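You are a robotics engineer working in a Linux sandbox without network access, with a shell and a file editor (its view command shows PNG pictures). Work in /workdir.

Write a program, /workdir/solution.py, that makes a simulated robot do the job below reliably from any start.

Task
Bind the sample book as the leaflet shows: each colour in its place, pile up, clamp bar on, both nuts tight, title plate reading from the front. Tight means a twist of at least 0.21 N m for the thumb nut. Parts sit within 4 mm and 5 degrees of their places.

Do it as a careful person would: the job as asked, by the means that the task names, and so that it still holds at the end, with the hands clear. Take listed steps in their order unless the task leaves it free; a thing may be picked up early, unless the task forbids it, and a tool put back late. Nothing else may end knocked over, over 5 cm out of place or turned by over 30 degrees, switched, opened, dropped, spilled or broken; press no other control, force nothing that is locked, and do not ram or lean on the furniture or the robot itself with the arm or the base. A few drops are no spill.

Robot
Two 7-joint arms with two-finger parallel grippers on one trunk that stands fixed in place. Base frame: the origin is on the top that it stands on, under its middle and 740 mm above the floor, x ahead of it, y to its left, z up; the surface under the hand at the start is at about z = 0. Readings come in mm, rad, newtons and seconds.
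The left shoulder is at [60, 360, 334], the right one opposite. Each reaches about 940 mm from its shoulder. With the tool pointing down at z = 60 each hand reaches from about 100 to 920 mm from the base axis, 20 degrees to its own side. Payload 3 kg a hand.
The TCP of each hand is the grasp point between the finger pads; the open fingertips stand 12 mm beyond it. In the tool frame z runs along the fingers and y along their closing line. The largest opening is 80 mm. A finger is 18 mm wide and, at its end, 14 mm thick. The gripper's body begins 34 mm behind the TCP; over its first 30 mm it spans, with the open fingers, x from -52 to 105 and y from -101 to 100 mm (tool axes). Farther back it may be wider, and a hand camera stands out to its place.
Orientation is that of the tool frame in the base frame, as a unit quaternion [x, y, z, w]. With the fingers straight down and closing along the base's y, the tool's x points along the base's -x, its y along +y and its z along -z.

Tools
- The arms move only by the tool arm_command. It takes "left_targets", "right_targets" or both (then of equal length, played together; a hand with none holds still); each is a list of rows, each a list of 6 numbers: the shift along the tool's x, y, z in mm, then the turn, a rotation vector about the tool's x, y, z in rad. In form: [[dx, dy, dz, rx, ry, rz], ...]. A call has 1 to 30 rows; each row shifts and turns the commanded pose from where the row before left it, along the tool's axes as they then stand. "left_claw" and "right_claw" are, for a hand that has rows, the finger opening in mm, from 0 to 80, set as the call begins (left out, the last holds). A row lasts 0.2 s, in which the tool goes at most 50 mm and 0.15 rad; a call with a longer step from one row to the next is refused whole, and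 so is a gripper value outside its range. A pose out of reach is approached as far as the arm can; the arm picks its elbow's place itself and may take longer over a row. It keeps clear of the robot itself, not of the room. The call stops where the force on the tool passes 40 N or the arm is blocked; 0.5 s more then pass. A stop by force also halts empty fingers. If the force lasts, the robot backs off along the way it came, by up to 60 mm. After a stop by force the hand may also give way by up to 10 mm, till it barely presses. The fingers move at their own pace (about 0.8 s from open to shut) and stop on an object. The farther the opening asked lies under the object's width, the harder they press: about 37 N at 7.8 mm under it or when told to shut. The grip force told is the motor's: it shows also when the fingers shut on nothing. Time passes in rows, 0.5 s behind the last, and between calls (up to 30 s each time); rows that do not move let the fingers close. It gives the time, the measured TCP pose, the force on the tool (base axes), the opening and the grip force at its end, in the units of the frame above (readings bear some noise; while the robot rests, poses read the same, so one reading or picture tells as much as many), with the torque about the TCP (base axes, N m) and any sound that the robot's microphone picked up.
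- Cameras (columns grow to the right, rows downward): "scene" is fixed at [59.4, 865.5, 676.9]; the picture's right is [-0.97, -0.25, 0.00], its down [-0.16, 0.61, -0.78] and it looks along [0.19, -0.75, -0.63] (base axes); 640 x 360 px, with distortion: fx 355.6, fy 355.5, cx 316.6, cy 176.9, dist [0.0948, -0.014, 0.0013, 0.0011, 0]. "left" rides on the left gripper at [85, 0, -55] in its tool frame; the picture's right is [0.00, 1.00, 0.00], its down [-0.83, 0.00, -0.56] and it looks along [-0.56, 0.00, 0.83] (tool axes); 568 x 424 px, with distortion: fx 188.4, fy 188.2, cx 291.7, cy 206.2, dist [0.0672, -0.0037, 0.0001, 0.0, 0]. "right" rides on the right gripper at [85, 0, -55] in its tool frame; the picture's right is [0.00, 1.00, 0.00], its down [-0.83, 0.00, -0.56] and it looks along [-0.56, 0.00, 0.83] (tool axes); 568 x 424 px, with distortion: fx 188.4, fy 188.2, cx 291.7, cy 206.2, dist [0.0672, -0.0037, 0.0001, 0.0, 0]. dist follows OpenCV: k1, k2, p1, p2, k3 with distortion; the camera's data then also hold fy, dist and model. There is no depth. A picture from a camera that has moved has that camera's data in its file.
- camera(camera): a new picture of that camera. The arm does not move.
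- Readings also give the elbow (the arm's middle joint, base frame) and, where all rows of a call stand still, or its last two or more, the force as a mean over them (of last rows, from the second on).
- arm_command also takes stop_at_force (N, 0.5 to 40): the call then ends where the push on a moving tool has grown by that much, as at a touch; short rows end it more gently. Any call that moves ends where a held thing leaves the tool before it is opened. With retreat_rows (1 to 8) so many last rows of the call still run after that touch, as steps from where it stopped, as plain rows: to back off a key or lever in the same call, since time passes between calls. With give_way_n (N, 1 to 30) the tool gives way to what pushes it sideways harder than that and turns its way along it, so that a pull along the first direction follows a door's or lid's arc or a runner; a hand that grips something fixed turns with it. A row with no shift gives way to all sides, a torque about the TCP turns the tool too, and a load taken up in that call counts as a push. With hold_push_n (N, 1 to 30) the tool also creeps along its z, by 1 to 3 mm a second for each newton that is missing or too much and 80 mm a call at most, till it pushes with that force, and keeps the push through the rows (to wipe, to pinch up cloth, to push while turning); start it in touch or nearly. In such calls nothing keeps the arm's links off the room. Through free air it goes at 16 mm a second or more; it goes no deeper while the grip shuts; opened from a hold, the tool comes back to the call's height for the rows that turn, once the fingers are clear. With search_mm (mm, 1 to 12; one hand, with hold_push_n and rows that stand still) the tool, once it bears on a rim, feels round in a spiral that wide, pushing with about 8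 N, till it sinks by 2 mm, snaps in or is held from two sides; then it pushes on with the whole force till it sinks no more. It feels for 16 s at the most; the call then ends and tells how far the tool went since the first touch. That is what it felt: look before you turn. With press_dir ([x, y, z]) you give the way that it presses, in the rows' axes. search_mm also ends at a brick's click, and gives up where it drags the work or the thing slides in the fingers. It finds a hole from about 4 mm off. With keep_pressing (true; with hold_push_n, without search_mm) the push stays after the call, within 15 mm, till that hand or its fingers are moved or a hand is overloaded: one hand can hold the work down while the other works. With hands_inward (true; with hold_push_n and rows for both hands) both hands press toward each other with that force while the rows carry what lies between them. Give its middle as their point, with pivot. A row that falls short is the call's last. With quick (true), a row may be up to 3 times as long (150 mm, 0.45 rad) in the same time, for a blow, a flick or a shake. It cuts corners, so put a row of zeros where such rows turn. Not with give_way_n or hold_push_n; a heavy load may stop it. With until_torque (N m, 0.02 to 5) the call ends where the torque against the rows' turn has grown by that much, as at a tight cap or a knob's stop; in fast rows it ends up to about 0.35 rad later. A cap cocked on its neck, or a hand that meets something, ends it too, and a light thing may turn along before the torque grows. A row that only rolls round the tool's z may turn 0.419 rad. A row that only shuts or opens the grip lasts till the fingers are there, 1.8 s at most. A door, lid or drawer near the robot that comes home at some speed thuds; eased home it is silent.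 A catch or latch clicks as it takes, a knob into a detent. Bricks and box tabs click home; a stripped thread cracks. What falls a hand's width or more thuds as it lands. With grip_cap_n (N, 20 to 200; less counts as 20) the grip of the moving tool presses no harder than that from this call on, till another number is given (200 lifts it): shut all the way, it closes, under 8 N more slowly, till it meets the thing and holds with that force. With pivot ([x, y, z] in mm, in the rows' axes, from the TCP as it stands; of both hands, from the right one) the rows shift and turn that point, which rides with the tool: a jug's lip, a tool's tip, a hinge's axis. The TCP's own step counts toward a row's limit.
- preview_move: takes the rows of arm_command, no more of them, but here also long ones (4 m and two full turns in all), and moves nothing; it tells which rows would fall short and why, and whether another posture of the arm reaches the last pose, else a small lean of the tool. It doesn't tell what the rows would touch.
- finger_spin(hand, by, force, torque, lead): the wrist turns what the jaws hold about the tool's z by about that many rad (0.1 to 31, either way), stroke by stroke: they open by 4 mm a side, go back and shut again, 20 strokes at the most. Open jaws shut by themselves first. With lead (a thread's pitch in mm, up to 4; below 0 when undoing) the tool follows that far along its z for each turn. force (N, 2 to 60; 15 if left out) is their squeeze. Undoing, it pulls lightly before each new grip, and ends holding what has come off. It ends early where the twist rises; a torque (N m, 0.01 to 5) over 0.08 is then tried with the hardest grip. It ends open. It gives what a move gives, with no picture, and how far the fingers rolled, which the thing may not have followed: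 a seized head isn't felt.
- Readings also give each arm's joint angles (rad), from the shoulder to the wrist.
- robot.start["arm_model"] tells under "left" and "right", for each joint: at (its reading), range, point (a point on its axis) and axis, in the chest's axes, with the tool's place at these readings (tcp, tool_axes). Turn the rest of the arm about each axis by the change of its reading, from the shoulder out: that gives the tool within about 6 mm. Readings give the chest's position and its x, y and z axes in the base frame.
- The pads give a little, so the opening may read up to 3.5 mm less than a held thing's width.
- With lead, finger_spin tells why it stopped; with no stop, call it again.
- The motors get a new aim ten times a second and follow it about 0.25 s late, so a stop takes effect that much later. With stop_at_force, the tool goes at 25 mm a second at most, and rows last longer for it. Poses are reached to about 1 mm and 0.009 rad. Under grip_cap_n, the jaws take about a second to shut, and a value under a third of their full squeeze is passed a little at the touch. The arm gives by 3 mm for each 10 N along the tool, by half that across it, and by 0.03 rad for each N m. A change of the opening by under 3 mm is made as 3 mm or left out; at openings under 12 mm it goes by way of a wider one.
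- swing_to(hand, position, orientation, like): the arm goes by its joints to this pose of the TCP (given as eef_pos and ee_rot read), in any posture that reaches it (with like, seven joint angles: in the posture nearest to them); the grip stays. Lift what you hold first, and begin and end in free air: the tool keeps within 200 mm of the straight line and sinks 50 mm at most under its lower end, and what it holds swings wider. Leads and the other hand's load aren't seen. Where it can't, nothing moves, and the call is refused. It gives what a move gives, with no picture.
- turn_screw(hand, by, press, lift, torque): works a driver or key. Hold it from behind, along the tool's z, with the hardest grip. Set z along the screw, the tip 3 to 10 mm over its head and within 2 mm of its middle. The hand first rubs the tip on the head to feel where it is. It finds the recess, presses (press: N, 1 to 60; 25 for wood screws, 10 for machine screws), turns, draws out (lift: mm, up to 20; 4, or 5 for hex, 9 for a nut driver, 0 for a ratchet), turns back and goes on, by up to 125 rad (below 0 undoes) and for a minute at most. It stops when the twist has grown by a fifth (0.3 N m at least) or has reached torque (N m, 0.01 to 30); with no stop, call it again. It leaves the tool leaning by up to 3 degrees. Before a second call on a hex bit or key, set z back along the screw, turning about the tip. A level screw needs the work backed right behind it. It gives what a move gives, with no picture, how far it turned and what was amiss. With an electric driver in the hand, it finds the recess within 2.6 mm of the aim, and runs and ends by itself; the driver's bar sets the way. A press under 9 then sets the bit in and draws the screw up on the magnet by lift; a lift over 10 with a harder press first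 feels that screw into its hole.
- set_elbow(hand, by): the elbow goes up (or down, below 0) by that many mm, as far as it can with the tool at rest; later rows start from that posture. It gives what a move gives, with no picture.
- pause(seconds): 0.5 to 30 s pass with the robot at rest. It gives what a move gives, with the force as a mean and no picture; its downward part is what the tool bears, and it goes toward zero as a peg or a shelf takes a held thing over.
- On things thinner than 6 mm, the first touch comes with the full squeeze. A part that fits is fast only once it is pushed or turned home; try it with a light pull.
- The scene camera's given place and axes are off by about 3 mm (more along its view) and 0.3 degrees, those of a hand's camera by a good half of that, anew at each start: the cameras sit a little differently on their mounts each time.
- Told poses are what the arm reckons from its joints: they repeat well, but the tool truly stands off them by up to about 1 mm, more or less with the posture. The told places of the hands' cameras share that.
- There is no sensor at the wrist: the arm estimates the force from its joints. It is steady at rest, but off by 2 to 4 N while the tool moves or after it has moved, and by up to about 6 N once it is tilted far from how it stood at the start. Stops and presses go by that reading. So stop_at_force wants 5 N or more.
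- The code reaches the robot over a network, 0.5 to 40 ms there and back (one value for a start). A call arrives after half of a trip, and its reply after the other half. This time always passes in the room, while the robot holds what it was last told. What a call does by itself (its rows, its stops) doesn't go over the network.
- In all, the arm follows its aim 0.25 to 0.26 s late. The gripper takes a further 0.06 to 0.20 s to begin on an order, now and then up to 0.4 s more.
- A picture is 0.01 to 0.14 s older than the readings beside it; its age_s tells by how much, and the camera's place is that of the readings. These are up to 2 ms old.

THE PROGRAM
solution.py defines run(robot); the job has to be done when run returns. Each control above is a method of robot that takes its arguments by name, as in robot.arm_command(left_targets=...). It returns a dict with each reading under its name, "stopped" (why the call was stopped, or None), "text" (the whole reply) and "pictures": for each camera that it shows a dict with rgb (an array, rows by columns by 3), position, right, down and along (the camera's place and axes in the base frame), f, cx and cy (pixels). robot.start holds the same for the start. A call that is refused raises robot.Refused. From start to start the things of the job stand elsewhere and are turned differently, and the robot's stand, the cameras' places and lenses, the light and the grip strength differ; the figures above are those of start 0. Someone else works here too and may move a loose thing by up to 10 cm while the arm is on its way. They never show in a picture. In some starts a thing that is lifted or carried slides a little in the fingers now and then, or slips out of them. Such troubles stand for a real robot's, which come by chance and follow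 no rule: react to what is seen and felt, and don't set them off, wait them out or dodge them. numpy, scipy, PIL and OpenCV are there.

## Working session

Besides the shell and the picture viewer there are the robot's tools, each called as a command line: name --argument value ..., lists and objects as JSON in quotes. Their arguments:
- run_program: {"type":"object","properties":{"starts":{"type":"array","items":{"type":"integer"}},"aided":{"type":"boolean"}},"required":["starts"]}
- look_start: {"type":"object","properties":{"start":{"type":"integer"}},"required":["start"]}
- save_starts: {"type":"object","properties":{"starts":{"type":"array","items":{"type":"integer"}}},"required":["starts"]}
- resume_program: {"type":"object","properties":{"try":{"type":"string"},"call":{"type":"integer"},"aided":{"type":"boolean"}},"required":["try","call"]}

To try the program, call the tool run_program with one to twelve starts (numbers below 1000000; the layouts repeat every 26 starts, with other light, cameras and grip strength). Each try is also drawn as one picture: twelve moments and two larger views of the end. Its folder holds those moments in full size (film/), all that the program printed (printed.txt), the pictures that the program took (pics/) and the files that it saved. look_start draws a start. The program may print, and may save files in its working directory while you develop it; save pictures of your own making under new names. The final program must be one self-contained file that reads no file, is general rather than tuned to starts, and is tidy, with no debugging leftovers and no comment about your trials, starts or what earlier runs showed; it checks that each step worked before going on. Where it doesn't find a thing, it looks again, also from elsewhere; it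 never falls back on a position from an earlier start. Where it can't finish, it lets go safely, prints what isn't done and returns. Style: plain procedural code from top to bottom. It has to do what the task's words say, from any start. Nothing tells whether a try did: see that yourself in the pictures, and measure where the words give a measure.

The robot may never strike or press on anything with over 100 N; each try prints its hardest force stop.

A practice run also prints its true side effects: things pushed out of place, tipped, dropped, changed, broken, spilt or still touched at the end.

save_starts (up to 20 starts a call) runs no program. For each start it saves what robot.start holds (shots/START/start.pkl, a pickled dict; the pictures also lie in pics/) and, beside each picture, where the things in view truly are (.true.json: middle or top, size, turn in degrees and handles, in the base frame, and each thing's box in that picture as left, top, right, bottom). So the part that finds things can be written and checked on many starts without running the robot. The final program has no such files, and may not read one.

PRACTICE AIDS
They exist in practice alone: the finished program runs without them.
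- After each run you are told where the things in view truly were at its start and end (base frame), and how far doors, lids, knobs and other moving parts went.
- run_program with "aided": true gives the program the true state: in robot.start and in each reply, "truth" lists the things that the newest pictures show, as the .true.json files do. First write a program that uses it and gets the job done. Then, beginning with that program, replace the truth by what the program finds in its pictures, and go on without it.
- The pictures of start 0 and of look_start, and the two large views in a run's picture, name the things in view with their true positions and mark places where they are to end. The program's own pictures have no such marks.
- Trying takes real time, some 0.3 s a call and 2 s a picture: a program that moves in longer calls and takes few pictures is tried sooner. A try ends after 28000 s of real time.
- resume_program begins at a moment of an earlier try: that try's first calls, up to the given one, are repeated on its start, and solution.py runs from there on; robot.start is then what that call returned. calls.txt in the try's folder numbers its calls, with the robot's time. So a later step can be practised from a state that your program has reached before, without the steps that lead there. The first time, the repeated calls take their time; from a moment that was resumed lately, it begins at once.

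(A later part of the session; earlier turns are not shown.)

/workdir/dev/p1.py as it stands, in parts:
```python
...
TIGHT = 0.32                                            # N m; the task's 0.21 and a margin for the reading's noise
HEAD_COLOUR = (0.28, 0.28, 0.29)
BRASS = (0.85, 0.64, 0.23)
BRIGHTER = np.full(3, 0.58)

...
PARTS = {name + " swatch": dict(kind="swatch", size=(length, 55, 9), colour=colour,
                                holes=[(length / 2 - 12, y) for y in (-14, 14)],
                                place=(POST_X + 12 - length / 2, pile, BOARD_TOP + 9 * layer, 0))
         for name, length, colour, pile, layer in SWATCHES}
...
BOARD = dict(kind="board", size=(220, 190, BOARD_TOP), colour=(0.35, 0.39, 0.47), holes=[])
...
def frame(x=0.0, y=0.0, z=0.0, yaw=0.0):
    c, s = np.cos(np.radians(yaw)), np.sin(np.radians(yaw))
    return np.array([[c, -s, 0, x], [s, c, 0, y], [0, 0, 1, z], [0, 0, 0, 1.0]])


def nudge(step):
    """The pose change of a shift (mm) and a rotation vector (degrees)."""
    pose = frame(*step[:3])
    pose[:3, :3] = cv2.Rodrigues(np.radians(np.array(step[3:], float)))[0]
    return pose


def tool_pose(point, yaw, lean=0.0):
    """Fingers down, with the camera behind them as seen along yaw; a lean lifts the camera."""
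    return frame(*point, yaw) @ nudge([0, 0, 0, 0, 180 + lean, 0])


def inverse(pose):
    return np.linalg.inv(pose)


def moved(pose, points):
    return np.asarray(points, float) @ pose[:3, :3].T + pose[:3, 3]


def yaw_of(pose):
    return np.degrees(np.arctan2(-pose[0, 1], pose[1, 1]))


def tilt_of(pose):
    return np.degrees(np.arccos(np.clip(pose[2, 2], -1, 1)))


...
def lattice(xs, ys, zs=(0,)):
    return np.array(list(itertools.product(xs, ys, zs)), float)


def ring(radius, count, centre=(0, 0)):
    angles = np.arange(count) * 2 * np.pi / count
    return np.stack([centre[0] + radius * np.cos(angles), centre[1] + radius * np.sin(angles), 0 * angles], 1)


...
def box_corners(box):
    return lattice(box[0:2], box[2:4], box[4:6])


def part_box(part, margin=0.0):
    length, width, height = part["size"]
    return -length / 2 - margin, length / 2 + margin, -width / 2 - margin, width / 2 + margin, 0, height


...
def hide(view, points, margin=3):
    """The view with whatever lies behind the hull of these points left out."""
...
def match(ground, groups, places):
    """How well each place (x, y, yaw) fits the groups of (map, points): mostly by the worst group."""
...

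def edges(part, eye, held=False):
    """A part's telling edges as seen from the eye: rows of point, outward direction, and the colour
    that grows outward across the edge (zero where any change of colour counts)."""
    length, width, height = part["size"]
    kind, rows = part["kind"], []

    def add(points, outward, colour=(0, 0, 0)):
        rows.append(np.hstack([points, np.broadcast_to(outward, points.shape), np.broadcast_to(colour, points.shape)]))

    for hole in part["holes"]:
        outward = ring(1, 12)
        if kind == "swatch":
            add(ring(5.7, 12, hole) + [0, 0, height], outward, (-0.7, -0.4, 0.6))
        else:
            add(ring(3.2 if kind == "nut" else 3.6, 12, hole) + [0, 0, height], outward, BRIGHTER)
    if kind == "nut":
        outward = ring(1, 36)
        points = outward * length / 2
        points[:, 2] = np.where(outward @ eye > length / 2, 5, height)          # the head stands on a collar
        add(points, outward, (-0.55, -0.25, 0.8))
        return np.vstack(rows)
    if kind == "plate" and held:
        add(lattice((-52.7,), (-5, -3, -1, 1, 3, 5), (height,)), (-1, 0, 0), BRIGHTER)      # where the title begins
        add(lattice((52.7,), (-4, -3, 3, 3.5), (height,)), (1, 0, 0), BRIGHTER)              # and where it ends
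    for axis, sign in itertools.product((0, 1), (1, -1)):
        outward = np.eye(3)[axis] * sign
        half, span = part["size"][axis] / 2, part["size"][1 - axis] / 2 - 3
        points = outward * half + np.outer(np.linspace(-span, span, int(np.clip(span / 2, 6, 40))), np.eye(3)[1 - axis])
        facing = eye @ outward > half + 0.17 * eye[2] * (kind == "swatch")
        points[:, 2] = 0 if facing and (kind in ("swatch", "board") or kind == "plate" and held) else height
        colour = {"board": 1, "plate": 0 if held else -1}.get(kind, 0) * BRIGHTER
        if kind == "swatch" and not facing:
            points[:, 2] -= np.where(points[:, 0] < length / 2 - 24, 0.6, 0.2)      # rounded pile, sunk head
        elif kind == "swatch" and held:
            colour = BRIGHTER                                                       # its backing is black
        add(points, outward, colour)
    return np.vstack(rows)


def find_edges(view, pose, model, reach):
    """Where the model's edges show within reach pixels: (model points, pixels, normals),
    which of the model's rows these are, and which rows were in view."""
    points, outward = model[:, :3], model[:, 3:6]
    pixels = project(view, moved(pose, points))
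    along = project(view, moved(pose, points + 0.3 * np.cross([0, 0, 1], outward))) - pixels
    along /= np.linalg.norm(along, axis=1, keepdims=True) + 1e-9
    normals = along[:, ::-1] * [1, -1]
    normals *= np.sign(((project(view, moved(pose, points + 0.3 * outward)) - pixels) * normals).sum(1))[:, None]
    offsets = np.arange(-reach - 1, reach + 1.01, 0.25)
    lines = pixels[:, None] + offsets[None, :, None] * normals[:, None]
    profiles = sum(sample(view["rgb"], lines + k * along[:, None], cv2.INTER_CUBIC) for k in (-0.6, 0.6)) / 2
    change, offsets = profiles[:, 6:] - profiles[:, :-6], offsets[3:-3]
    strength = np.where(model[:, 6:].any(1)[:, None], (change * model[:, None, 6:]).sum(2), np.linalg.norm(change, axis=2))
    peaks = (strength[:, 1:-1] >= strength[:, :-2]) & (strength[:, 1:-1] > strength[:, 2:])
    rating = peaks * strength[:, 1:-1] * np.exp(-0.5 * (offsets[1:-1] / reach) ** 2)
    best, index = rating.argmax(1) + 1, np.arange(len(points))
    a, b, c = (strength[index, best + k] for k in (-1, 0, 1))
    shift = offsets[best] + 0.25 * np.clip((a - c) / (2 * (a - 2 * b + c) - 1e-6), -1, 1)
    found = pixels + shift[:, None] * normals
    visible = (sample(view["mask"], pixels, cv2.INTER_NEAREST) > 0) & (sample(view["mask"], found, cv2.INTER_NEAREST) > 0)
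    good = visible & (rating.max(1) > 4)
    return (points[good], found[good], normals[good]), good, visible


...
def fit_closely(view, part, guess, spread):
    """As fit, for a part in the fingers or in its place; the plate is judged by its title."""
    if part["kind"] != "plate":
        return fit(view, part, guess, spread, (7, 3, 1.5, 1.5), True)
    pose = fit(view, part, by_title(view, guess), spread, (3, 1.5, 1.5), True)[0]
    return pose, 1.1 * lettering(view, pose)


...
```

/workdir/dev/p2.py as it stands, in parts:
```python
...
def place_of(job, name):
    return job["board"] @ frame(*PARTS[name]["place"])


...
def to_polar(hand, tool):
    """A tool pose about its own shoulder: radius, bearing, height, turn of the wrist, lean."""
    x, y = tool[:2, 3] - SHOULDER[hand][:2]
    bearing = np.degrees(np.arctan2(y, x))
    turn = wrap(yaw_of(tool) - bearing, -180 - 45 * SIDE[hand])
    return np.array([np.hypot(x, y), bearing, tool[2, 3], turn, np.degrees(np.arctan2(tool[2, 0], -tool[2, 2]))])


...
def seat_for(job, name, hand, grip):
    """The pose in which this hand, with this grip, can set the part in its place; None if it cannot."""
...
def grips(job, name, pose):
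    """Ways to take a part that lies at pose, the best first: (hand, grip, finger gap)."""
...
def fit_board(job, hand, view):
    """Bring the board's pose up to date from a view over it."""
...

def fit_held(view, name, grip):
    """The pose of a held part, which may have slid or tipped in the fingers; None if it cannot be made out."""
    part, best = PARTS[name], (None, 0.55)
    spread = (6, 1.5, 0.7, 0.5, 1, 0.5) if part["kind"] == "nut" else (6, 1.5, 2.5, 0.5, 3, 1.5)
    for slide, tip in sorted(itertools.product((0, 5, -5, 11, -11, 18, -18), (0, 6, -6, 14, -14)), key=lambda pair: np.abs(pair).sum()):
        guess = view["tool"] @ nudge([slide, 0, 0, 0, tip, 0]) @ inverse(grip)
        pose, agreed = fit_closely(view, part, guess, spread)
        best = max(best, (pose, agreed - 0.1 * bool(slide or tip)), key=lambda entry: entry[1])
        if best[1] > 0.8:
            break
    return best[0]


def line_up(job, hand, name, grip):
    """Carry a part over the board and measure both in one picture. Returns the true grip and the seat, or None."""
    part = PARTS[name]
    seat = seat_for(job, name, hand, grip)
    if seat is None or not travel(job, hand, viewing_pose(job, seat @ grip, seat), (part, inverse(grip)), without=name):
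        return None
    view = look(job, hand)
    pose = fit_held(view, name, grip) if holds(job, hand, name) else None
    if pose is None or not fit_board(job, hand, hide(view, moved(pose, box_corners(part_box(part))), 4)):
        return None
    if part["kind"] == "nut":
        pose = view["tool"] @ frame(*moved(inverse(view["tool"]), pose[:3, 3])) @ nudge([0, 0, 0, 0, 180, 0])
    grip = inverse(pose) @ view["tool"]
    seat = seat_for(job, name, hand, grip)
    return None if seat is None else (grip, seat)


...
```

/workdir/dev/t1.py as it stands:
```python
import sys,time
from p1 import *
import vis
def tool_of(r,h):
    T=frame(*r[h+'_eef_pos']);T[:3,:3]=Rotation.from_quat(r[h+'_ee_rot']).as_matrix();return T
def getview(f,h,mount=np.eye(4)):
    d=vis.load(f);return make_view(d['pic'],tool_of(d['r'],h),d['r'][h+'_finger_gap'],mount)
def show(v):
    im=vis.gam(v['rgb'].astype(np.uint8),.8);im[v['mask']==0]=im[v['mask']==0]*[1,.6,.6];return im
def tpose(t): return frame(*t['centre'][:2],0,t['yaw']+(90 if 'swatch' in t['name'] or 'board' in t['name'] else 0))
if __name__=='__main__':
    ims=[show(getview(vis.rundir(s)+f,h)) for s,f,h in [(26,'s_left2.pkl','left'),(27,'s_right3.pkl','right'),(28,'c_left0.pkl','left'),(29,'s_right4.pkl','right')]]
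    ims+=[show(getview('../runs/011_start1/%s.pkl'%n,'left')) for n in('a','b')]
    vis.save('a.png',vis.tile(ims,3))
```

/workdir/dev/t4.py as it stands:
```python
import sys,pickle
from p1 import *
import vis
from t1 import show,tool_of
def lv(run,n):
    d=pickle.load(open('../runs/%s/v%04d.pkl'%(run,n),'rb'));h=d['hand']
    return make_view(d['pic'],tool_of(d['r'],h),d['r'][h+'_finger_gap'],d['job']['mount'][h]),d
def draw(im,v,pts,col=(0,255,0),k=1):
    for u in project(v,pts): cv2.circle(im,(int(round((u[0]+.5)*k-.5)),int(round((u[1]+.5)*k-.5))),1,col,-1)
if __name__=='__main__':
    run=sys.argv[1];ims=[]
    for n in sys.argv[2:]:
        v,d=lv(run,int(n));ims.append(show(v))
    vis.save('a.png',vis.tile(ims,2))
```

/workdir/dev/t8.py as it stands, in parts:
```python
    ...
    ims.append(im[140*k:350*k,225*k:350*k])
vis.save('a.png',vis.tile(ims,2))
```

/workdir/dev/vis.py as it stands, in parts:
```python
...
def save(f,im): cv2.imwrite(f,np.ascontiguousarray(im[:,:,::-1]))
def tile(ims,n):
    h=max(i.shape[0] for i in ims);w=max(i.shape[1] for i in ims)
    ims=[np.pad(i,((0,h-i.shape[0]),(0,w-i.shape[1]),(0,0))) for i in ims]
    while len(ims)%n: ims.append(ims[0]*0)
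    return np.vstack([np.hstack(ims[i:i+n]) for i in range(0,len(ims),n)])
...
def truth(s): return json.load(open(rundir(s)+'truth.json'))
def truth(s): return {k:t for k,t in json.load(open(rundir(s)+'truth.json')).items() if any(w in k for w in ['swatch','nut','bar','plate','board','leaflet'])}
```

View /workdir/dev/a.png

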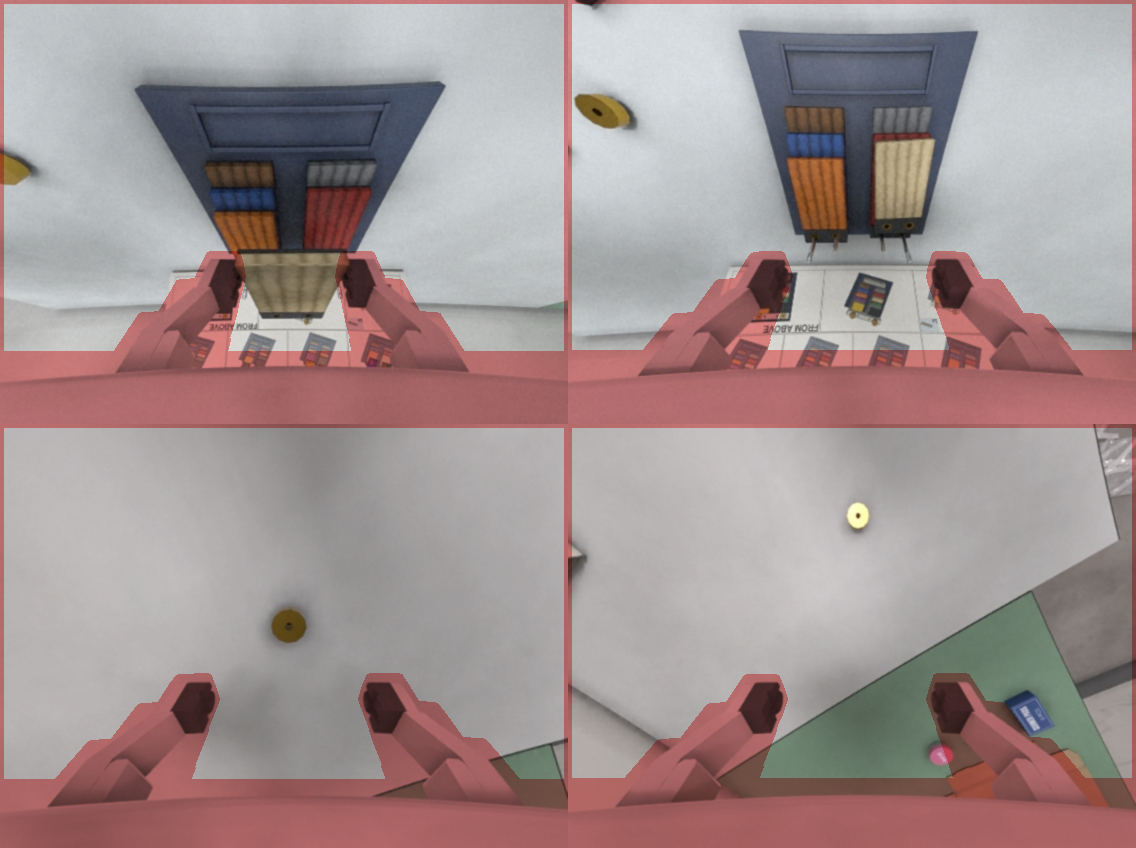

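```bash
cd /workdir/dev; cat > held.py <<'E'
"""collect held pictures + check pictures from runs: (run, n, name, grip)"""
import re,glob,pickle,sys
from t4 import *
import p1
exec(open('p2.py').read())
def parse_pose(s):
    m=re.match(r'\[(\S+) (\S+) (\S+) y(\S+) t(\S+)\]',s);x,y,z,a,t=map(float,m.groups());return tool_pose((x,y,z),a,t)
def cases(pattern):
    out=[]
    for run in sorted(glob.glob('../runs/'+pattern)):
        L=open(run+'/log.txt').read().split('\n');name=grip=None
        for i,l in enumerate(L):
            m=re.match(r' *>put_in (\w+) (.*) (\[.*\]) #',l)
            if m: name,grip=m.group(2),parse_pose(m.group(3));first=True
            if re.match(r' *put_in ->',l): name=None
            m=re.match(r' *pic (\d+)',l)
            if m and name and first: out.append((run.split('/')[-1],int(m.group(1)),name,grip));first=False
    return out
def truth_of(d,name,near=None):
    ts=[t for t in d['truth'] or [] if t['name']==name or 'nut' in name and 'nut' in t['name']]
    if near is not None: ts.sort(key=lambda t:np.linalg.norm(np.array(t['centre'])-near))
    return ts[0] if ts else None
if __name__=='__main__':
  E=[]
  for run,n,name,grip in cases(sys.argv[1]):
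    v,d=lv(run,n);part=PARTS[name];nom=v['tool']@inverse(grip)
    t=truth_of(d,name,nom[:3,3]);tb=truth_of(d,'sample board')
    if t is None or tb is None: continue
    job=dict(d['job']);pose=fit_held(v,name,grip)
    if pose is None: print(run,n,name,'NONE');continue
    fit_board(job,d['hand'],hide(v,moved(pose,box_corners(part_box(part))),4))
    c=np.array([0,0,part['size'][2]/2]);eb=job['board'][:3,3]-np.array([*tb['centre'][:2],0])
    en=moved(nom,c)-t['centre'];ef=moved(pose,c)-t['centre']
    print(run[-2:],n,name[:6].ljust(6),'g%4.0f %4.0f %3.0f'%(grip[0,3],yaw_of(grip),to_polar('left',grip)[4]),'nom',np.round(en,1),'fit',np.round(ef,1),'board',np.round(eb,1),'rel',np.round(ef-eb,1)[:2],'tilt %.1f'%tilt_of(pose))
    if 'swatch' in name and abs(ef[0])<8: E.append([*en,*ef,*eb,*(ef-eb),*(en-eb)])
  E=np.array(E);print(np.round(E.mean(0),2).reshape(-1,3),np.round(E.std(0),2).reshape(-1,3))
E
export OMP_NUM_THREADS=1; python3 held.py '026_*'
```

```text
52 75 brown  g -34   -0  -0 nom [-0.5 -0.7  0. ] fit [-0.2 -1.2  0.6] board [-0.5 -0.8  0.2] rel [ 0.3 -0.4] tilt 0.2
52 104 grey s g  -0    0  -0 nom [ 0.5 -0.3  0.6] fit [-0.1 -0.   1.2] board [0.8 0.4 0. ] rel [-1.  -0.5] tilt 0.5
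52 144 blue s g  -0   -0   0 nom [-0.8  0.1  0.1] fit [-0.7 -1.   0.7] board [-0.4 -0.7  0.1] rel [-0.3 -0.3] tilt 0.2
52 166 red sw g  -0    0   0 nom [-1.1  0.1 -0.3] fit [-3.  -0.9  0.7] board [-0.2 -0.7  0.1] rel [-2.7 -0.3] tilt 0.2
52 200 orange g  12   -0  -0 nom [-2.1 -0.  -0.2] fit [-3.1 -0.4  0.8] board [ 0.  -0.5  0. ] rel [-3.2  0.1] tilt 0.3
52 258 beige  g  -0    0  -0 nom [ 0.6 -0.4 -0.1] fit [ 0.5 -0.2 -0.3] board [ 1.2  0.4 -0. ] rel [-0.6 -0.6] tilt 0.4
52 284 purple g   9   -0  -0 nom [0.6 0.  0.3] fit [0.4 0.  0.5] board [ 1.3  0.4 -0. ] rel [-0.9 -0.4] tilt 0.4
52 312 green  g   0   -0  -0 nom [-0.6 -0.6 -0.2] fit [-0.6 -1.1  0.1] board [ 0.1 -0.7  0.2] rel [-0.8 -0.4] tilt 0.1
52 338 yellow g  -0  180   0 nom [-0.4 -1.  -0.1] fit [-0.5 -0.8  0.4] board [ 0.1 -0.5  0.2] rel [-0.6 -0.2] tilt 0.5
52 462 black  g   7   -0   0 nom [-0.  -1.  -0.3] fit [-0.4 -0.8  0.5] board [ 0.2 -0.7  0.4] rel [-0.6 -0.1] tilt 0.4
52 489 clamp  g  18   -0  -0 nom [-0.  -0.8 -0.3] fit [-0.1 -1.1  0.2] board [ 0.  -1.4  0.3] rel [-0.1  0.3] tilt 0.3
52 557 first  g   0   75  -0 nom [0.7 1.5 0.2] fit [0.4 0.7 0.1] board [ 1.4  0.5 -0.2] rel [-1.   0.2] tilt 0.2
52 694 second g  -1   75  -0 nom [ 1.6 -0.1 -0.6] fit [ 1.1  0.3 -0.5] board [ 1.  -0.3  0.1] rel [0.1 0.7] tilt 0.1
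52 820 title  g   0 -180  -1 nom [ 1.   1.4 -0.2] fit [ 0.2 -0.  -1.5] board [ 0.5  0.9 -0.6] rel [-0.4 -0.9] tilt 0.5
53 75 brown  g -18   -0   0 nom [-2.9 -0.4  0.2] fit [-1.   0.7  0.6] board [-0.5  0.7  0.2] rel [-0.5 -0.1] tilt 0.3
53 100 grey s g -52    0   0 nom [-2.3 -0.4 -0.5] fit [-0.4  0.3  0.6] board [-1.1  0.6  0.3] rel [ 0.7 -0.3] tilt 0.3
53 138 blue s g   0    0  -0 nom [-2.1  0.5  0.4] fit [-2.8  1.   0.6] board [-1.4  0.7 -0. ] rel [-1.4  0.4] tilt 0.4
53 174 red sw g   0   -0   0 nom [-1.9 -0.1 -0.3] fit [-2.   1.   0.4] board [-0.5  0.8  0.1] rel [-1.4  0.2] tilt 0.3
53 206 orange g   0   -0   0 nom [-1.1 -0.3  0.4] fit [-1.   0.3  1. ] board [-0.4  0.8  0.1] rel [-0.7 -0.5] tilt 0.3
53 334 beige  g  -0 -180  -0 nom [ 0.1  1.1 -0.4] fit [-1.   0.8  0.1] board [0.8 0.6 0.4] rel [-1.8  0.3] tilt 0.3
53 363 purple g -27    0  -8 nom [-0.9  0.4  3.2] fit [ 1.   0.6 -0.6] board [-0.6  0.2 -0.1] rel [1.6 0.5] tilt 6.9
53 388 green  g  -0   -0  -0 nom [-1.9 -0.1  0.3] fit [-1.5  0.3  0.8] board [-1.1  0.1  0. ] rel [-0.3  0.1] tilt 0.5
53 414 yellow g  -0   -0   0 nom [-0.9  0.1  0.2] fit [-1.1  0.3  0.3] board [-0.5  0.8  0. ] rel [-0.6 -0.5] tilt 0.6
53 442 black  g   0    0   0 nom [-0.4 -0.7 -0.3] fit [-1.1  0.2 -0. ] board [-1.2  0.4 -0.2] rel [ 0.1 -0.2] tilt 0.7
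53 466 clamp  g  -0 -180  -0 nom [ 0.2 -0.9 -0.4] fit [ 0.2  0.2 -0.8] board [-0.5  0.2  0. ] rel [0.7 0. ] tilt 0.2
53 579 first  g   1   75  -0 nom [ 0.1  1.  -0.7] fit [-1.3  0.7 -0.5] board [-1.   0.5 -0.1] rel [-0.2  0.2] tilt 0.2
53 733 second g   0  -75  -0 nom [ 0.2 -0.2 -0.3] fit [-0.8  0.6 -0.3] board [-1.2  1.1  0. ] rel [ 0.3 -0.5] tilt 0.6
53 879 title  g  -0 -180  -0 nom [-0.3  1.7  0.3] fit [-1.1  0.7  0.4] board [-1.   0.9  0.6] rel [-0.1 -0.3] tilt 0.5
54 78 brown  g -35   -0  -0 nom [-0.2  0.4  0.1] fit [0.5 0.5 0.9] board [0.8 0.2 0.4] rel [-0.2  0.3] tilt 0.4
54 103 grey s g   0   -0  -0 nom [-1.6 -1.4 -0.3] fit [-1.7  0.2  0.2] board [0.6 0.2 0.1] rel [-2.3  0.1] tilt 0.6
54 167 blue s g   0   -0   0 nom [-1.  -0.1  0. ] fit [-1.6  1.   0.8] board [-0.1  0.3  0.4] rel [-1.6  0.8] tilt 0.3
54 203 red sw g   0   -0  -0 nom [-1.  -0.1  0.4] fit [ 0.5 -0.1  0.8] board [0.9 0.2 0.3] rel [-0.4 -0.3] tilt 0.4
54 247 orange g  -1 -180   0 nom [-0.1 -0.6 -0.5] fit [ 0.  -0.1  0.3] board [ 0.1 -0.1  0.3] rel [-0.1  0. ] tilt 0.2
54 271 beige  g -47   -0 -15 nom [-1.9  0.2 -0.3] fit [-0.5  1.2  0.1] board [1.  0.2 0.1] rel [-1.5  1. ] tilt 0.2
54 395 purple g  -0 -180  -0 nom [ 0.1  0.1 -0.4] fit [-0.2 -0.2  0.2] board [ 0.1 -0.1  0.4] rel [-0.4 -0. ] tilt 0.5
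54 423 green  g  -0  180   0 nom [ 0.7 -0.1 -0.3] fit [ 0.5 -0.5  0.4] board [ 2.  -0.5  0.1] rel [-1.6  0. ] tilt 0.1
54 457 yellow g   0   -0   0 nom [-0.1  0.3  0. ] fit [-0.1  1.   0.4] board [ 0.  -0.1 -0.1] rel [-0.2  1.1] tilt 0.7
54 482 black  g -25    0  -0 nom [-0.6  0.9 -0.4] fit [0.1 1.  0.3] board [-0.1  0.2  0. ] rel [0.2 0.8] tilt 1.8
54 510 clamp  g  -0 -180  -0 nom [ 0.4 -1.4  3.9] fit [ 0.4 -0.7  0.1] board [ 0.2 -0.7  0.3] rel [0.2 0. ] tilt 0.4
54 537 first  g   0   60  -0 nom [ 1.1  0.  -0.6] fit [-0.3  0.6 -0.3] board [0.5 0.6 0.4] rel [-0.8 -0.1] tilt 0.3
[[-0.8  -0.14  0.05]
 [-0.7   0.1   0.45]
 [ 0.05  0.09  0.14]
 [-0.75  0.01  0.31]
 [-0.85 -0.23 -0.09]] [[0.94 0.54 0.66]
 [1.04 0.69 0.37]
 [0.79 0.51 0.16]
 [0.97 0.45 0.37]
 [0.79 0.63 0.73]]
```

```bash
cd /workdir/dev; cat > t10.py <<'E'
from held import *
ims=[]
C={(r[-2:],n):(r,n,name,g) for r,n,name,g in cases('026_*')}
for k in [('52',166),('52',200),('54',103),('54',203)]:
    run,n,name,grip=C[k];v,d=lv(run,n);part=PARTS[name]
    pose=fit_held(v,name,grip);t=truth_of(d,name);tb=truth_of(d,'sample board')
    job=dict(d['job']);fit_board(job,d['hand'],hide(v,moved(pose,box_corners(part_box(part))),4))
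    tp=frame(*(np.array(t['centre'])-[0,0,4.5]+job['board'][:3,3]-[*tb['centre'][:2],0]),yaw_of(pose))
    K=4;im=cv2.resize(show(v),None,fx=K,fy=K,interpolation=cv2.INTER_CUBIC)
    for p,col in((tp,(0,255,0)),):
        m=edges(part,moved(inverse(p),v['pose'][:3,3]),True);draw(im,v,moved(p,m[:,:3]),col,K)
    f,good,vis_=find_edges(v,pose,edges(part,moved(inverse(pose),v['pose'][:3,3]),True),1.5)
    for u in f[1]: cv2.circle(im,(int((u[0]+.5)*K),int((u[1]+.5)*K)),1,(0,255,255),-1)
    ims.append(im[110*K:340*K,212*K:372*K])
vis.save('a.png',vis.tile(ims[:2],2));vis.save('b.png',vis.tile(ims[2:],2))
E
python3 t10.py
```

```text
(no output)
```

View /workdir/dev/a.png

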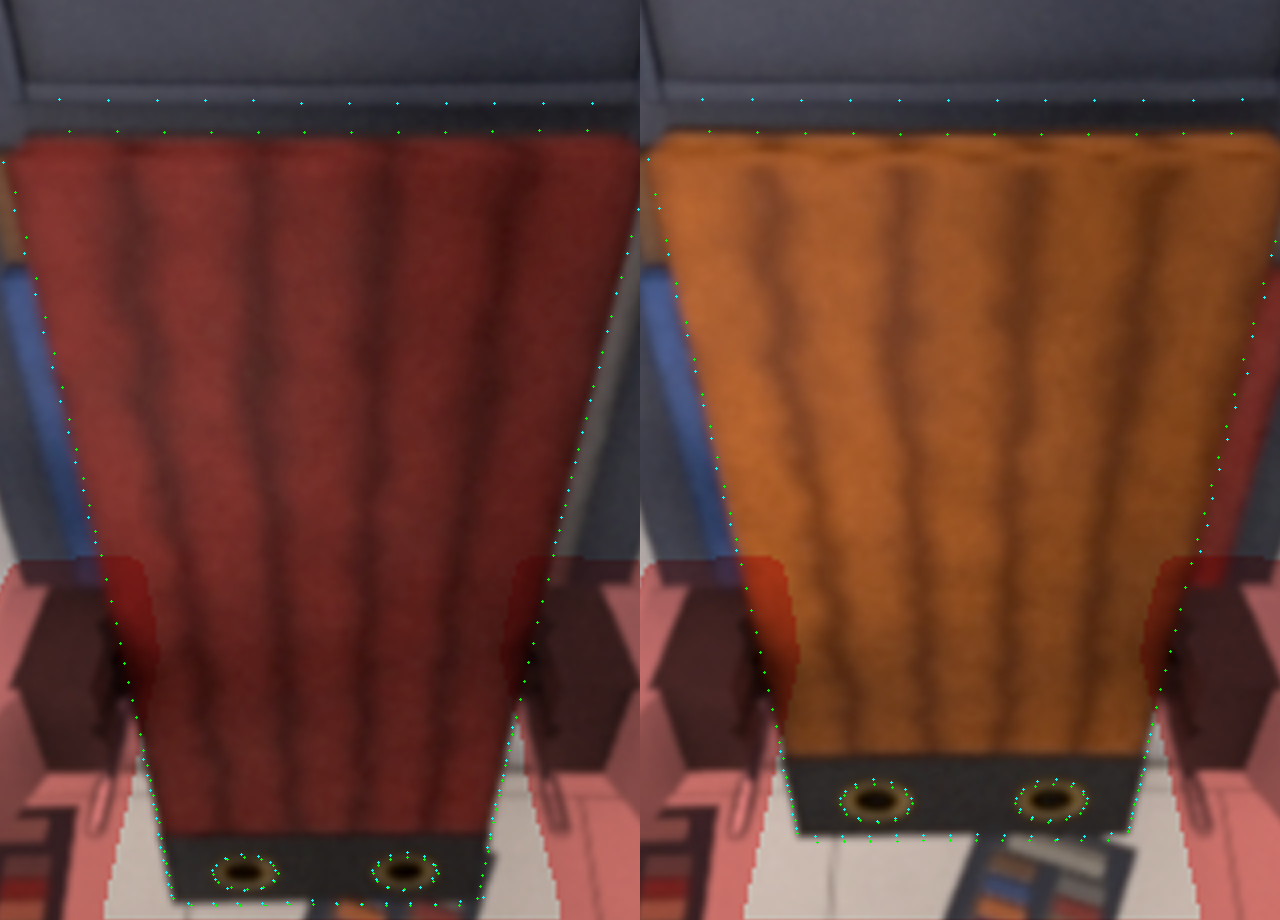

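```bash
cd /workdir/dev; python3 - <<'E'
s=open('p1.py').read()
a=s.index('def edges('); b=s.index('def find_edges')
s=s[:a]+'''def edges(part, eye, held=False):
    """A part's telling edges as seen from the eye: rows of point, outward direction, and the colour
    that grows outward across the edge (zero where any change of colour counts)."""
    length, width, height = part["size"]
    kind, rows = part["kind"], []

    def add(points, outward, colour=(0, 0, 0)):
        rows.append(np.hstack([points, np.broadcast_to(outward, points.shape), np.broadcast_to(colour, points.shape)]))

    def toward(colour):
        change = np.subtract(colour, part["colour"])
        return 0.118 * change / (change @ change)       # so that a fifth of the whole change just counts

    for hole in part["holes"]:
        if kind == "swatch":
            add(ring(5.7, 12, hole) + [0, 0, height], ring(1, 12), (-0.7, -0.4, 0.6))
        else:
            add(ring(3.2 if kind == "nut" else 3.6, 12, hole) + [0, 0, height], ring(1, 12), BRIGHTER * (kind == "bar"))
    if kind == "nut":
        outward = ring(1, 36)
        points = outward * length / 2
        points[:, 2] = np.where(outward @ eye > length / 2, 5, height)          # the head stands on a collar
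        add(points, outward, (-0.55, -0.25, 0.8))
        return np.vstack(rows)
    if kind == "swatch":
        add(lattice((length / 2 - 24,), np.linspace(-24, 24, 12), (height - 0.4,)), (1, 0, 0), toward(HEAD_COLOUR))
    if kind == "plate" and held:
        add(lattice((-52.7,), (-5, -3, -1, 1, 3, 5), (height,)), (-1, 0, 0), BRIGHTER)      # where the title begins
        add(lattice((52.7,), (-4, -3, 3, 3.5), (height,)), (1, 0, 0), BRIGHTER)              # and where it ends
    for axis, sign in itertools.product((0, 1), (1, -1)):
        outward = np.eye(3)[axis] * sign
        half, span = part["size"][axis] / 2, part["size"][1 - axis] / 2 - 3
        points = outward * half + np.outer(np.linspace(-span, span, int(np.clip(span / 2, 6, 40))), np.eye(3)[1 - axis])
        facing = eye @ outward > half + 0.17 * eye[2] * (kind == "swatch")
        points[:, 2] = 0 if facing and (kind in ("swatch", "board") or kind == "plate" and held) else height
        colour = {"board": 1, "plate": 0 if held else -1}.get(kind, 0) * BRIGHTER
        if kind == "swatch" and held and facing and outward[0] < 0:
            points[:, 2], colour = 1.5, toward(BACKING_COLOUR)
        elif kind == "swatch" and not facing:
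            points[:, 2] -= np.where(points[:, 0] < length / 2 - 24, 0.6, 0.2)      # rounded pile, sunk head
        add(points, outward, colour)
    return np.vstack(rows)


'''+s[b:]
s=s.replace('HEAD_COLOUR = (0.28, 0.28, 0.29)\n','HEAD_COLOUR = (0.28, 0.28, 0.29)\nBACKING_COLOUR = (0.12, 0.12, 0.12)\n')
open('p1.py','w').write(s)
E
export OMP_NUM_THREADS=1; python3 held.py '026_*' | sed 's/nom.*fit/fit/; s/board.*rel/rel/' | grep -v "clamp\|title"
```

```text
52 75 brown  g -34   -0  -0 fit [ 0.5 -1.2  0.5] rel [ 1.  -0.4] tilt 0.2
52 104 grey s g  -0    0  -0 fit [-0.2 -0.   1.2] rel [-1.  -0.5] tilt 0.5
52 144 blue s g  -0   -0   0 fit [-0.2 -1.   0.6] rel [ 0.2 -0.3] tilt 0.2
52 166 red sw g  -0    0   0 fit [-0.4 -0.9  0.4] rel [-0.2 -0.3] tilt 0.4
52 200 orange g  12   -0  -0 fit [-0.6 -0.4  0.4] rel [-0.6  0.1] tilt 0.9
52 258 beige  g  -0    0  -0 fit [ 1.1 -0.2 -0.5] rel [-0.1 -0.6] tilt 0.6
52 284 purple g   9   -0  -0 fit [ 1.1 -0.   0.4] rel [-0.2 -0.4] tilt 0.8
52 312 green  g   0   -0  -0 fit [ 0.1 -1.1 -0.2] rel [-0.  -0.4] tilt 0.5
52 338 yellow g  -0  180   0 fit [-0.5 -0.8  0.4] rel [-0.6 -0.2] tilt 0.4
52 462 black  g   7   -0   0 fit [ 0.1 -0.8  0.5] rel [-0.1 -0.1] tilt 0.9
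52 557 first  g   0   75  -0 fit [0.4 0.7 0.1] rel [-1.   0.2] tilt 0.2
52 694 second g  -1   75  -0 fit [ 1.1  0.3 -0.4] rel [0.1 0.7] tilt 0.1
53 75 brown  g -18   -0   0 fit [-0.6  0.6  0.3] rel [-0.1 -0.1] tilt 0.4
53 100 grey s g -52    0   0 fit [0.7 0.3 0.7] rel [ 1.7 -0.3] tilt 0.3
53 138 blue s g   0    0  -0 fit [-0.5  1.   0.3] rel [0.9 0.3] tilt 0.3
53 174 red sw g   0   -0   0 fit [-0.4  1.   0.1] rel [0.1 0.2] tilt 0.1
53 206 orange g   0   -0   0 fit [-0.4  0.3  0.7] rel [-0.  -0.5] tilt 0.4
53 334 beige  g  -0 -180  -0 fit [-1.   0.9  0.1] rel [-1.8  0.3] tilt 0.3
53 363 purple g -27    0  -8 fit [ 0.4  0.6 -0.5] rel [1.  0.5] tilt 6.8
53 388 green  g  -0   -0  -0 fit [-0.7  0.3  0.6] rel [0.4 0.2] tilt 0.8
53 414 yellow g  -0   -0   0 fit [-0.3  0.3 -0. ] rel [ 0.2 -0.5] tilt 0.9
53 442 black  g   0    0   0 fit [-1.7  0.2  0.2] rel [-0.5 -0.2] tilt 0.5
53 579 first  g   1   75  -0 fit [-1.3  0.7 -0.6] rel [-0.2  0.2] tilt 0.2
53 733 second g   0  -75  -0 fit [-0.8  0.6 -0.3] rel [ 0.4 -0.5] tilt 0.6
54 78 brown  g -35   -0  -0 fit [1.1 0.5 0.7] rel [0.3 0.3] tilt 0.5
54 103 grey s g   0   -0  -0 fit [-1.7  0.2  0.2] rel [-2.3  0. ] tilt 0.6
54 167 blue s g   0   -0   0 fit [0.3 1.  0.6] rel [0.4 0.7] tilt 0.4
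54 203 red sw g   0   -0  -0 fit [ 0.9 -0.1  0.7] rel [-0.1 -0.3] tilt 0.5
54 247 orange g  -1 -180   0 fit [-0.1 -0.1  0.2] rel [-0.1  0. ] tilt 0.2
54 271 beige  g -47   -0 -15 fit [0.7 1.2 0.1] rel [-0.4  1. ] tilt 0.5
54 395 purple g  -0 -180  -0 fit [-0.2 -0.2  0.2] rel [-0.4 -0. ] tilt 0.5
54 423 green  g  -0  180   0 fit [ 0.4 -0.5  0.5] rel [-1.7  0. ] tilt 0.2
54 457 yellow g   0   -0   0 fit [0.6 0.9 0.1] rel [0.6 1. ] tilt 1.1
54 482 black  g -25    0  -0 fit [-0.   1.   0.3] rel [0.1 0.7] tilt 1.7
54 537 first  g   0   60  -0 fit [-0.3  0.6 -0.3] rel [-0.8 -0.1] tilt 0.3
[[-0.8  -0.14  0.05]
 [-0.06  0.09  0.33]
 [ 0.05  0.09  0.14]
 [-0.11  0.    0.19]
 [-0.85 -0.23 -0.09]] [[0.94 0.54 0.66]
 [0.72 0.68 0.35]
 [0.79 0.51 0.16]
 [0.82 0.44 0.34]
 [0.79 0.63 0.73]]
```

```bash
cd /workdir/dev; sed -i "s/for k in \[.*\]:/for k in [('54',103),('54',423),('53',334),('53',100)]:/" t10.py; python3 - <<'E'
s=open('t10.py').read()
s=s.replace("    ims.append(im[110*K:340*K,212*K:372*K])","""    hv=hide(v,moved(pose,box_corners(part_box(part))),4)
    for nm,pp in job['placed'].items(): hv=hide(hv,moved(pp,box_corners(part_box(PARTS[nm]))),2)
    f,good,vis_=find_edges(hv,job['board'],edges(BOARD,moved(inverse(job['board']),v['pose'][:3,3])),1.5)
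    for u in f[1]: cv2.circle(im,(int((u[0]+.5)*K),int((u[1]+.5)*K)),2,(255,255,0),-1)
    ims.append(im[0*K:340*K,130*K:450*K])""").replace('K=4','K=2')
s=s.replace("vis.save('a.png',vis.tile(ims[:2],2));vis.save('b.png',vis.tile(ims[2:],2))","vis.save('a.png',vis.tile(ims,2))")
open('t10.py','w').write(s)
E
python3 t10.py
```

```text
(no output)
```

View /workdir/dev/a.png

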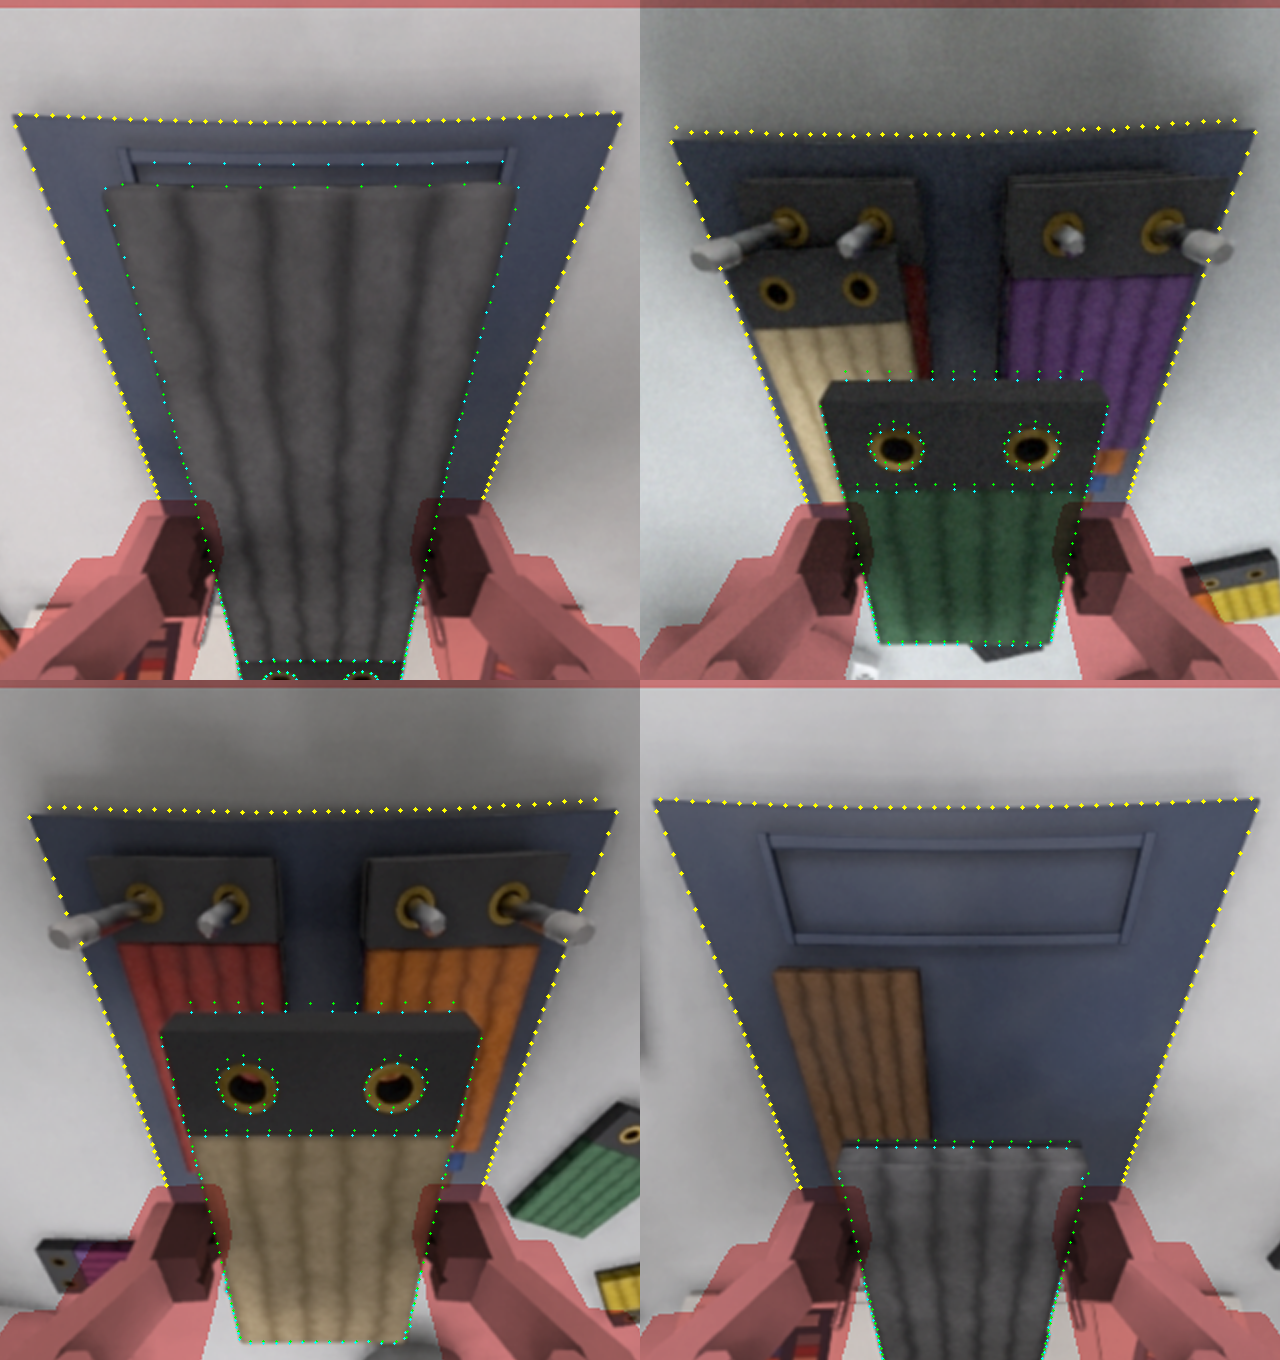

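```bash
cd /workdir/dev; python3 - <<'E'
s=open('p2.py').read()
a=s.index('def fit_held'); b=s.index('def line_up')
s=s[:a]+'''def fit_held(view, name, grip):
    """The pose of a held part, which may have slid or tipped in the fingers; None if it cannot be made out."""
    part, best = PARTS[name], (None, 0.5)
    spread = (6, 1.5, 2, 0.5, 3, 0.5) if part["kind"] == "nut" else (6, 1.5, 2.5, 0.5, 3, 1.5)
    slips = lattice((0, 5, -5, 10, -10), (0, 4), (0, 6, -6, 13, -13, 22, -22))
    for slide, sag, tip in slips[np.argsort(np.abs(slips) @ [1.5, 1, 1])]:
        guess = view["tool"] @ nudge([slide, 0, sag, 0, tip, 0]) @ inverse(grip)
        pose, agreed = fit_closely(view, part, guess, spread)
        slid = np.linalg.norm(moved(pose, grip[:3, 3]) - view["tool"][:3, 3])
        best = max(best, (pose, agreed - 0.015 * slid), key=lambda entry: entry[1])
        if best[1] > 0.8:
            break
    return best[0]


'''+s[b:]
open('p2.py','w').write(s)
E
cat > t11.py <<'E'
from held import *
import time
bad=0;tot=0;t0=time.time()
for run,n,name,grip in cases(sys.argv[1]):
    v,d=lv(run,n);part=PARTS[name];ref=fit_held(v,name,grip)
    if ref is None: print(run,n,'NONE');continue
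    q=fit_closely(v,part,ref,(6,1.5,2.5,.5,3,1.5))[1]
    g0=inverse(ref)@v['tool'];out=[]
    for sl in [(0,4,0),(3,2,0),(-3,0,0),(0,3,9),(0,2,-10),(7,0,3),(-6,3,-4),(0,4,18)]:
        g=g0@nudge([sl[0],0,sl[1],0,sl[2],0])
        p=fit_held(v,name,g);tot+=1
        h=part['holes'][0] if part['holes'] else (0,0)
        e=99 if p is None else np.linalg.norm(moved(p,[*h,0])-moved(ref,[*h,0]))
        bad+=e>3;out.append(e)
    if max(out)>3 or q<.8: print(run[-2:],n,name,'g %.0f %.0f'%(grip[0,3],yaw_of(grip)),'q %.2f'%q,np.round(out))
print(bad,tot,time.time()-t0)
E
export OMP_NUM_THREADS=1; python3 t11.py '026_*'
```

```text
52 75 brown swatch g -34 -0 q 0.63 [0. 0. 0. 0. 0. 0. 0. 0.]
52 200 orange swatch g 12 -0 q 0.77 [0. 0. 0. 0. 0. 0. 0. 0.]
52 284 purple swatch g 9 -0 q 0.75 [0. 0. 2. 0. 0. 0. 2. 0.]
52 462 black swatch g 7 -0 q 0.75 [0. 0. 0. 0. 0. 0. 0. 0.]
52 557 first nut g 0 75 q 0.95 [0. 1. 1. 3. 3. 1. 5. 3.]
52 694 second nut g -1 75 q 0.95 [0. 0. 1. 2. 2. 3. 4. 3.]
52 820 title plate g 0 -180 q 0.84 [ 0.  0.  0. 99.  0.  0.  0.  0.]
53 138 blue swatch g 0 0 q 0.92 [0. 0. 4. 0. 4. 0. 0. 0.]
53 174 red swatch g 0 -0 q 0.90 [0. 0. 4. 0. 0. 0. 4. 0.]
53 388 green swatch g -0 -0 q 0.75 [1. 1. 1. 0. 0. 2. 1. 0.]
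53 414 yellow swatch g -0 -0 q 0.79 [0. 0. 0. 0. 0. 0. 0. 0.]
53 442 black swatch g 0 0 q 0.72 [0. 0. 0. 0. 0. 1. 0. 0.]
53 579 first nut g 1 75 q 0.93 [0. 0. 1. 2. 3. 2. 5. 4.]
53 879 title plate g -0 -180 q 0.80 [0. 0. 0. 0. 0. 0. 0. 0.]
54 167 blue swatch g 0 -0 q 0.82 [1. 3. 0. 2. 1. 3. 3. 1.]
54 271 beige swatch g -47 -0 q 0.77 [0. 0. 0. 0. 0. 0. 0. 0.]
54 537 first nut g 0 60 q 0.84 [3. 1. 1. 5. 1. 3. 0. 4.]
19 320 478.75222873687744
```

```bash
cd /workdir/dev; python3 - <<'E'
s=open('p2.py').read()
a=s.index('    spread = (6, 1.5, 2, 0.5, 3, 0.5)'); b=s.index('        pose, agreed = fit_closely(view, part, guess, spread)')
s=s[:a]+'''    spread = (1.5, 1.5, 3, 1, 1, 1) if part["kind"] == "nut" else (4, 1.5, 3, 0.5, 4, 1.5)
    slips = lattice((0, 4, -4), (0, 4, 8), (0, 6, -6, 13, -13, 22, -22))
    for slide, sag, tip in slips[np.argsort(np.abs(slips) @ [1.5, 1, 1])]:
        guess = frame(z=-sag) @ view["tool"] @ nudge([slide, 0, 0, 0, tip, 0]) @ inverse(grip)
'''+s[b:]
open('p2.py','w').write(s)
E
cat > plan.py <<'E'
from t1 import *
import vis,sys,time
exec(open('p2.py').read())
def make_job(s):
    T=vis.truth(s);b=T['sample board'];job=dict(board=frame(*b['centre'][:2],0,b['yaw']+90),loose={},placed={})
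    job['table']=job['board'][:2,3].copy();job['leaflet']=frame(T['leaflet']['centre'][0]-94,T['leaflet']['centre'][1])
    nuts=iter(['first nut','second nut'])
    for k,t in T.items():
        if 'nut' in k: job['loose'][next(nuts)]=tpose(t)
        elif k in PARTS: job['loose'][k]=tpose(t)
    return job
if __name__=='__main__':
  for s in (range(26,52) if len(sys.argv)<2 else [26+int(a) for a in sys.argv[1:]]):
    job=make_job(s);out=[]
    if len(job['loose'])<14: out.append('unknown %s'%[n for n in PARTS if n not in job['loose']])
    for name in PARTS:
        if name in job['loose']:
            pose=job['loose'][name];G=list(grips(job,name,pose))
            D=next((g for g in G if seat_for(job,name,g[0],g[1]) is not None),None)
            g=D or (G[0] if G else None)
            if g is None: out.append('%s NONE (%.0f,%.0f,y%.0f)'%(name,*pose[:2,3],yaw_of(pose)))
            elif D is None or len(G)<12 or g[2]-PARTS[name]['size'][1]<8:
                out.append('%s%s n%d %s a%.0f l%.0f s%.0f'%(name.split()[0],'' if D else ' STAGE',len(G),g[0][0],g[1][0,3],to_polar('left',g[1])[4],g[2]-PARTS[name]['size'][1]))
            job['loose'].pop(name)
        job['placed'][name]=place_of(job,name)
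    print('L%d'%(s%26),'; '.join(out),flush=True)
E
export OMP_NUM_THREADS=1; time python3 plan.py
```

```text
L0 
L1 
L2 purple STAGE n19 l a0 l40 s12; first STAGE n89 l a0 l15 s20
L3 brown n97 l a-34 l-0 s7
L4 
L5 beige swatch NONE (592,-254,y-17); purple n10 r a36 l-15 s12
L6 green STAGE n2 r a36 l40 s7; first STAGE n185 l a0 l8 s20
L7 second STAGE n118 r a0 l8 s20; title STAGE n155 r a0 l-0 s20
L8 black n4 r a19 l-15 s12
L9 purple swatch NONE (198,341,y67); green n2 r a-36 l40 s7
L10 brown n99 l a-52 l-0 s7; title STAGE n84 l a0 l-0 s20
L11 first STAGE n254 l a0 l8 s20; title STAGE n1 r a-49 l40 s7
L12 green n4 r a-27 l40 s12
L13 blue STAGE n58 r a44 l-0 s12; second STAGE n64 r a0 l23 s12
L14 second STAGE n14 r a0 l40 s12; title STAGE n153 r a0 l-0 s20
L15 first STAGE n66 r a0 l-8 s12; title plate NONE (246,-379,y-73)
L16 yellow swatch NONE (194,-272,y103)
L17 grey swatch NONE (384,-56,y0)
L18 purple STAGE n16 l a0 l40 s12; title STAGE n134 l a0 l-0 s20
L19 second STAGE n52 r a0 l23 s12
L20 
L21 purple swatch NONE (230,385,y-73); first STAGE n84 l a0 l15 s20
L22 grey n124 r a-17 l-0 s7; yellow swatch NONE (106,57,y-65)
L23 purple STAGE n2 l a36 l40 s12; first STAGE n117 l a0 l15 s20
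L24 first STAGE n119 l a0 l15 s20; title STAGE n58 l a0 l-0 s20
L25 red swatch NONE (618,482,y19); purple n6 l a18 l40 s12; black n9 r a12 l-15 s12
real	2m8.129s
user	2m7.919s
sys	0m0.100s
```

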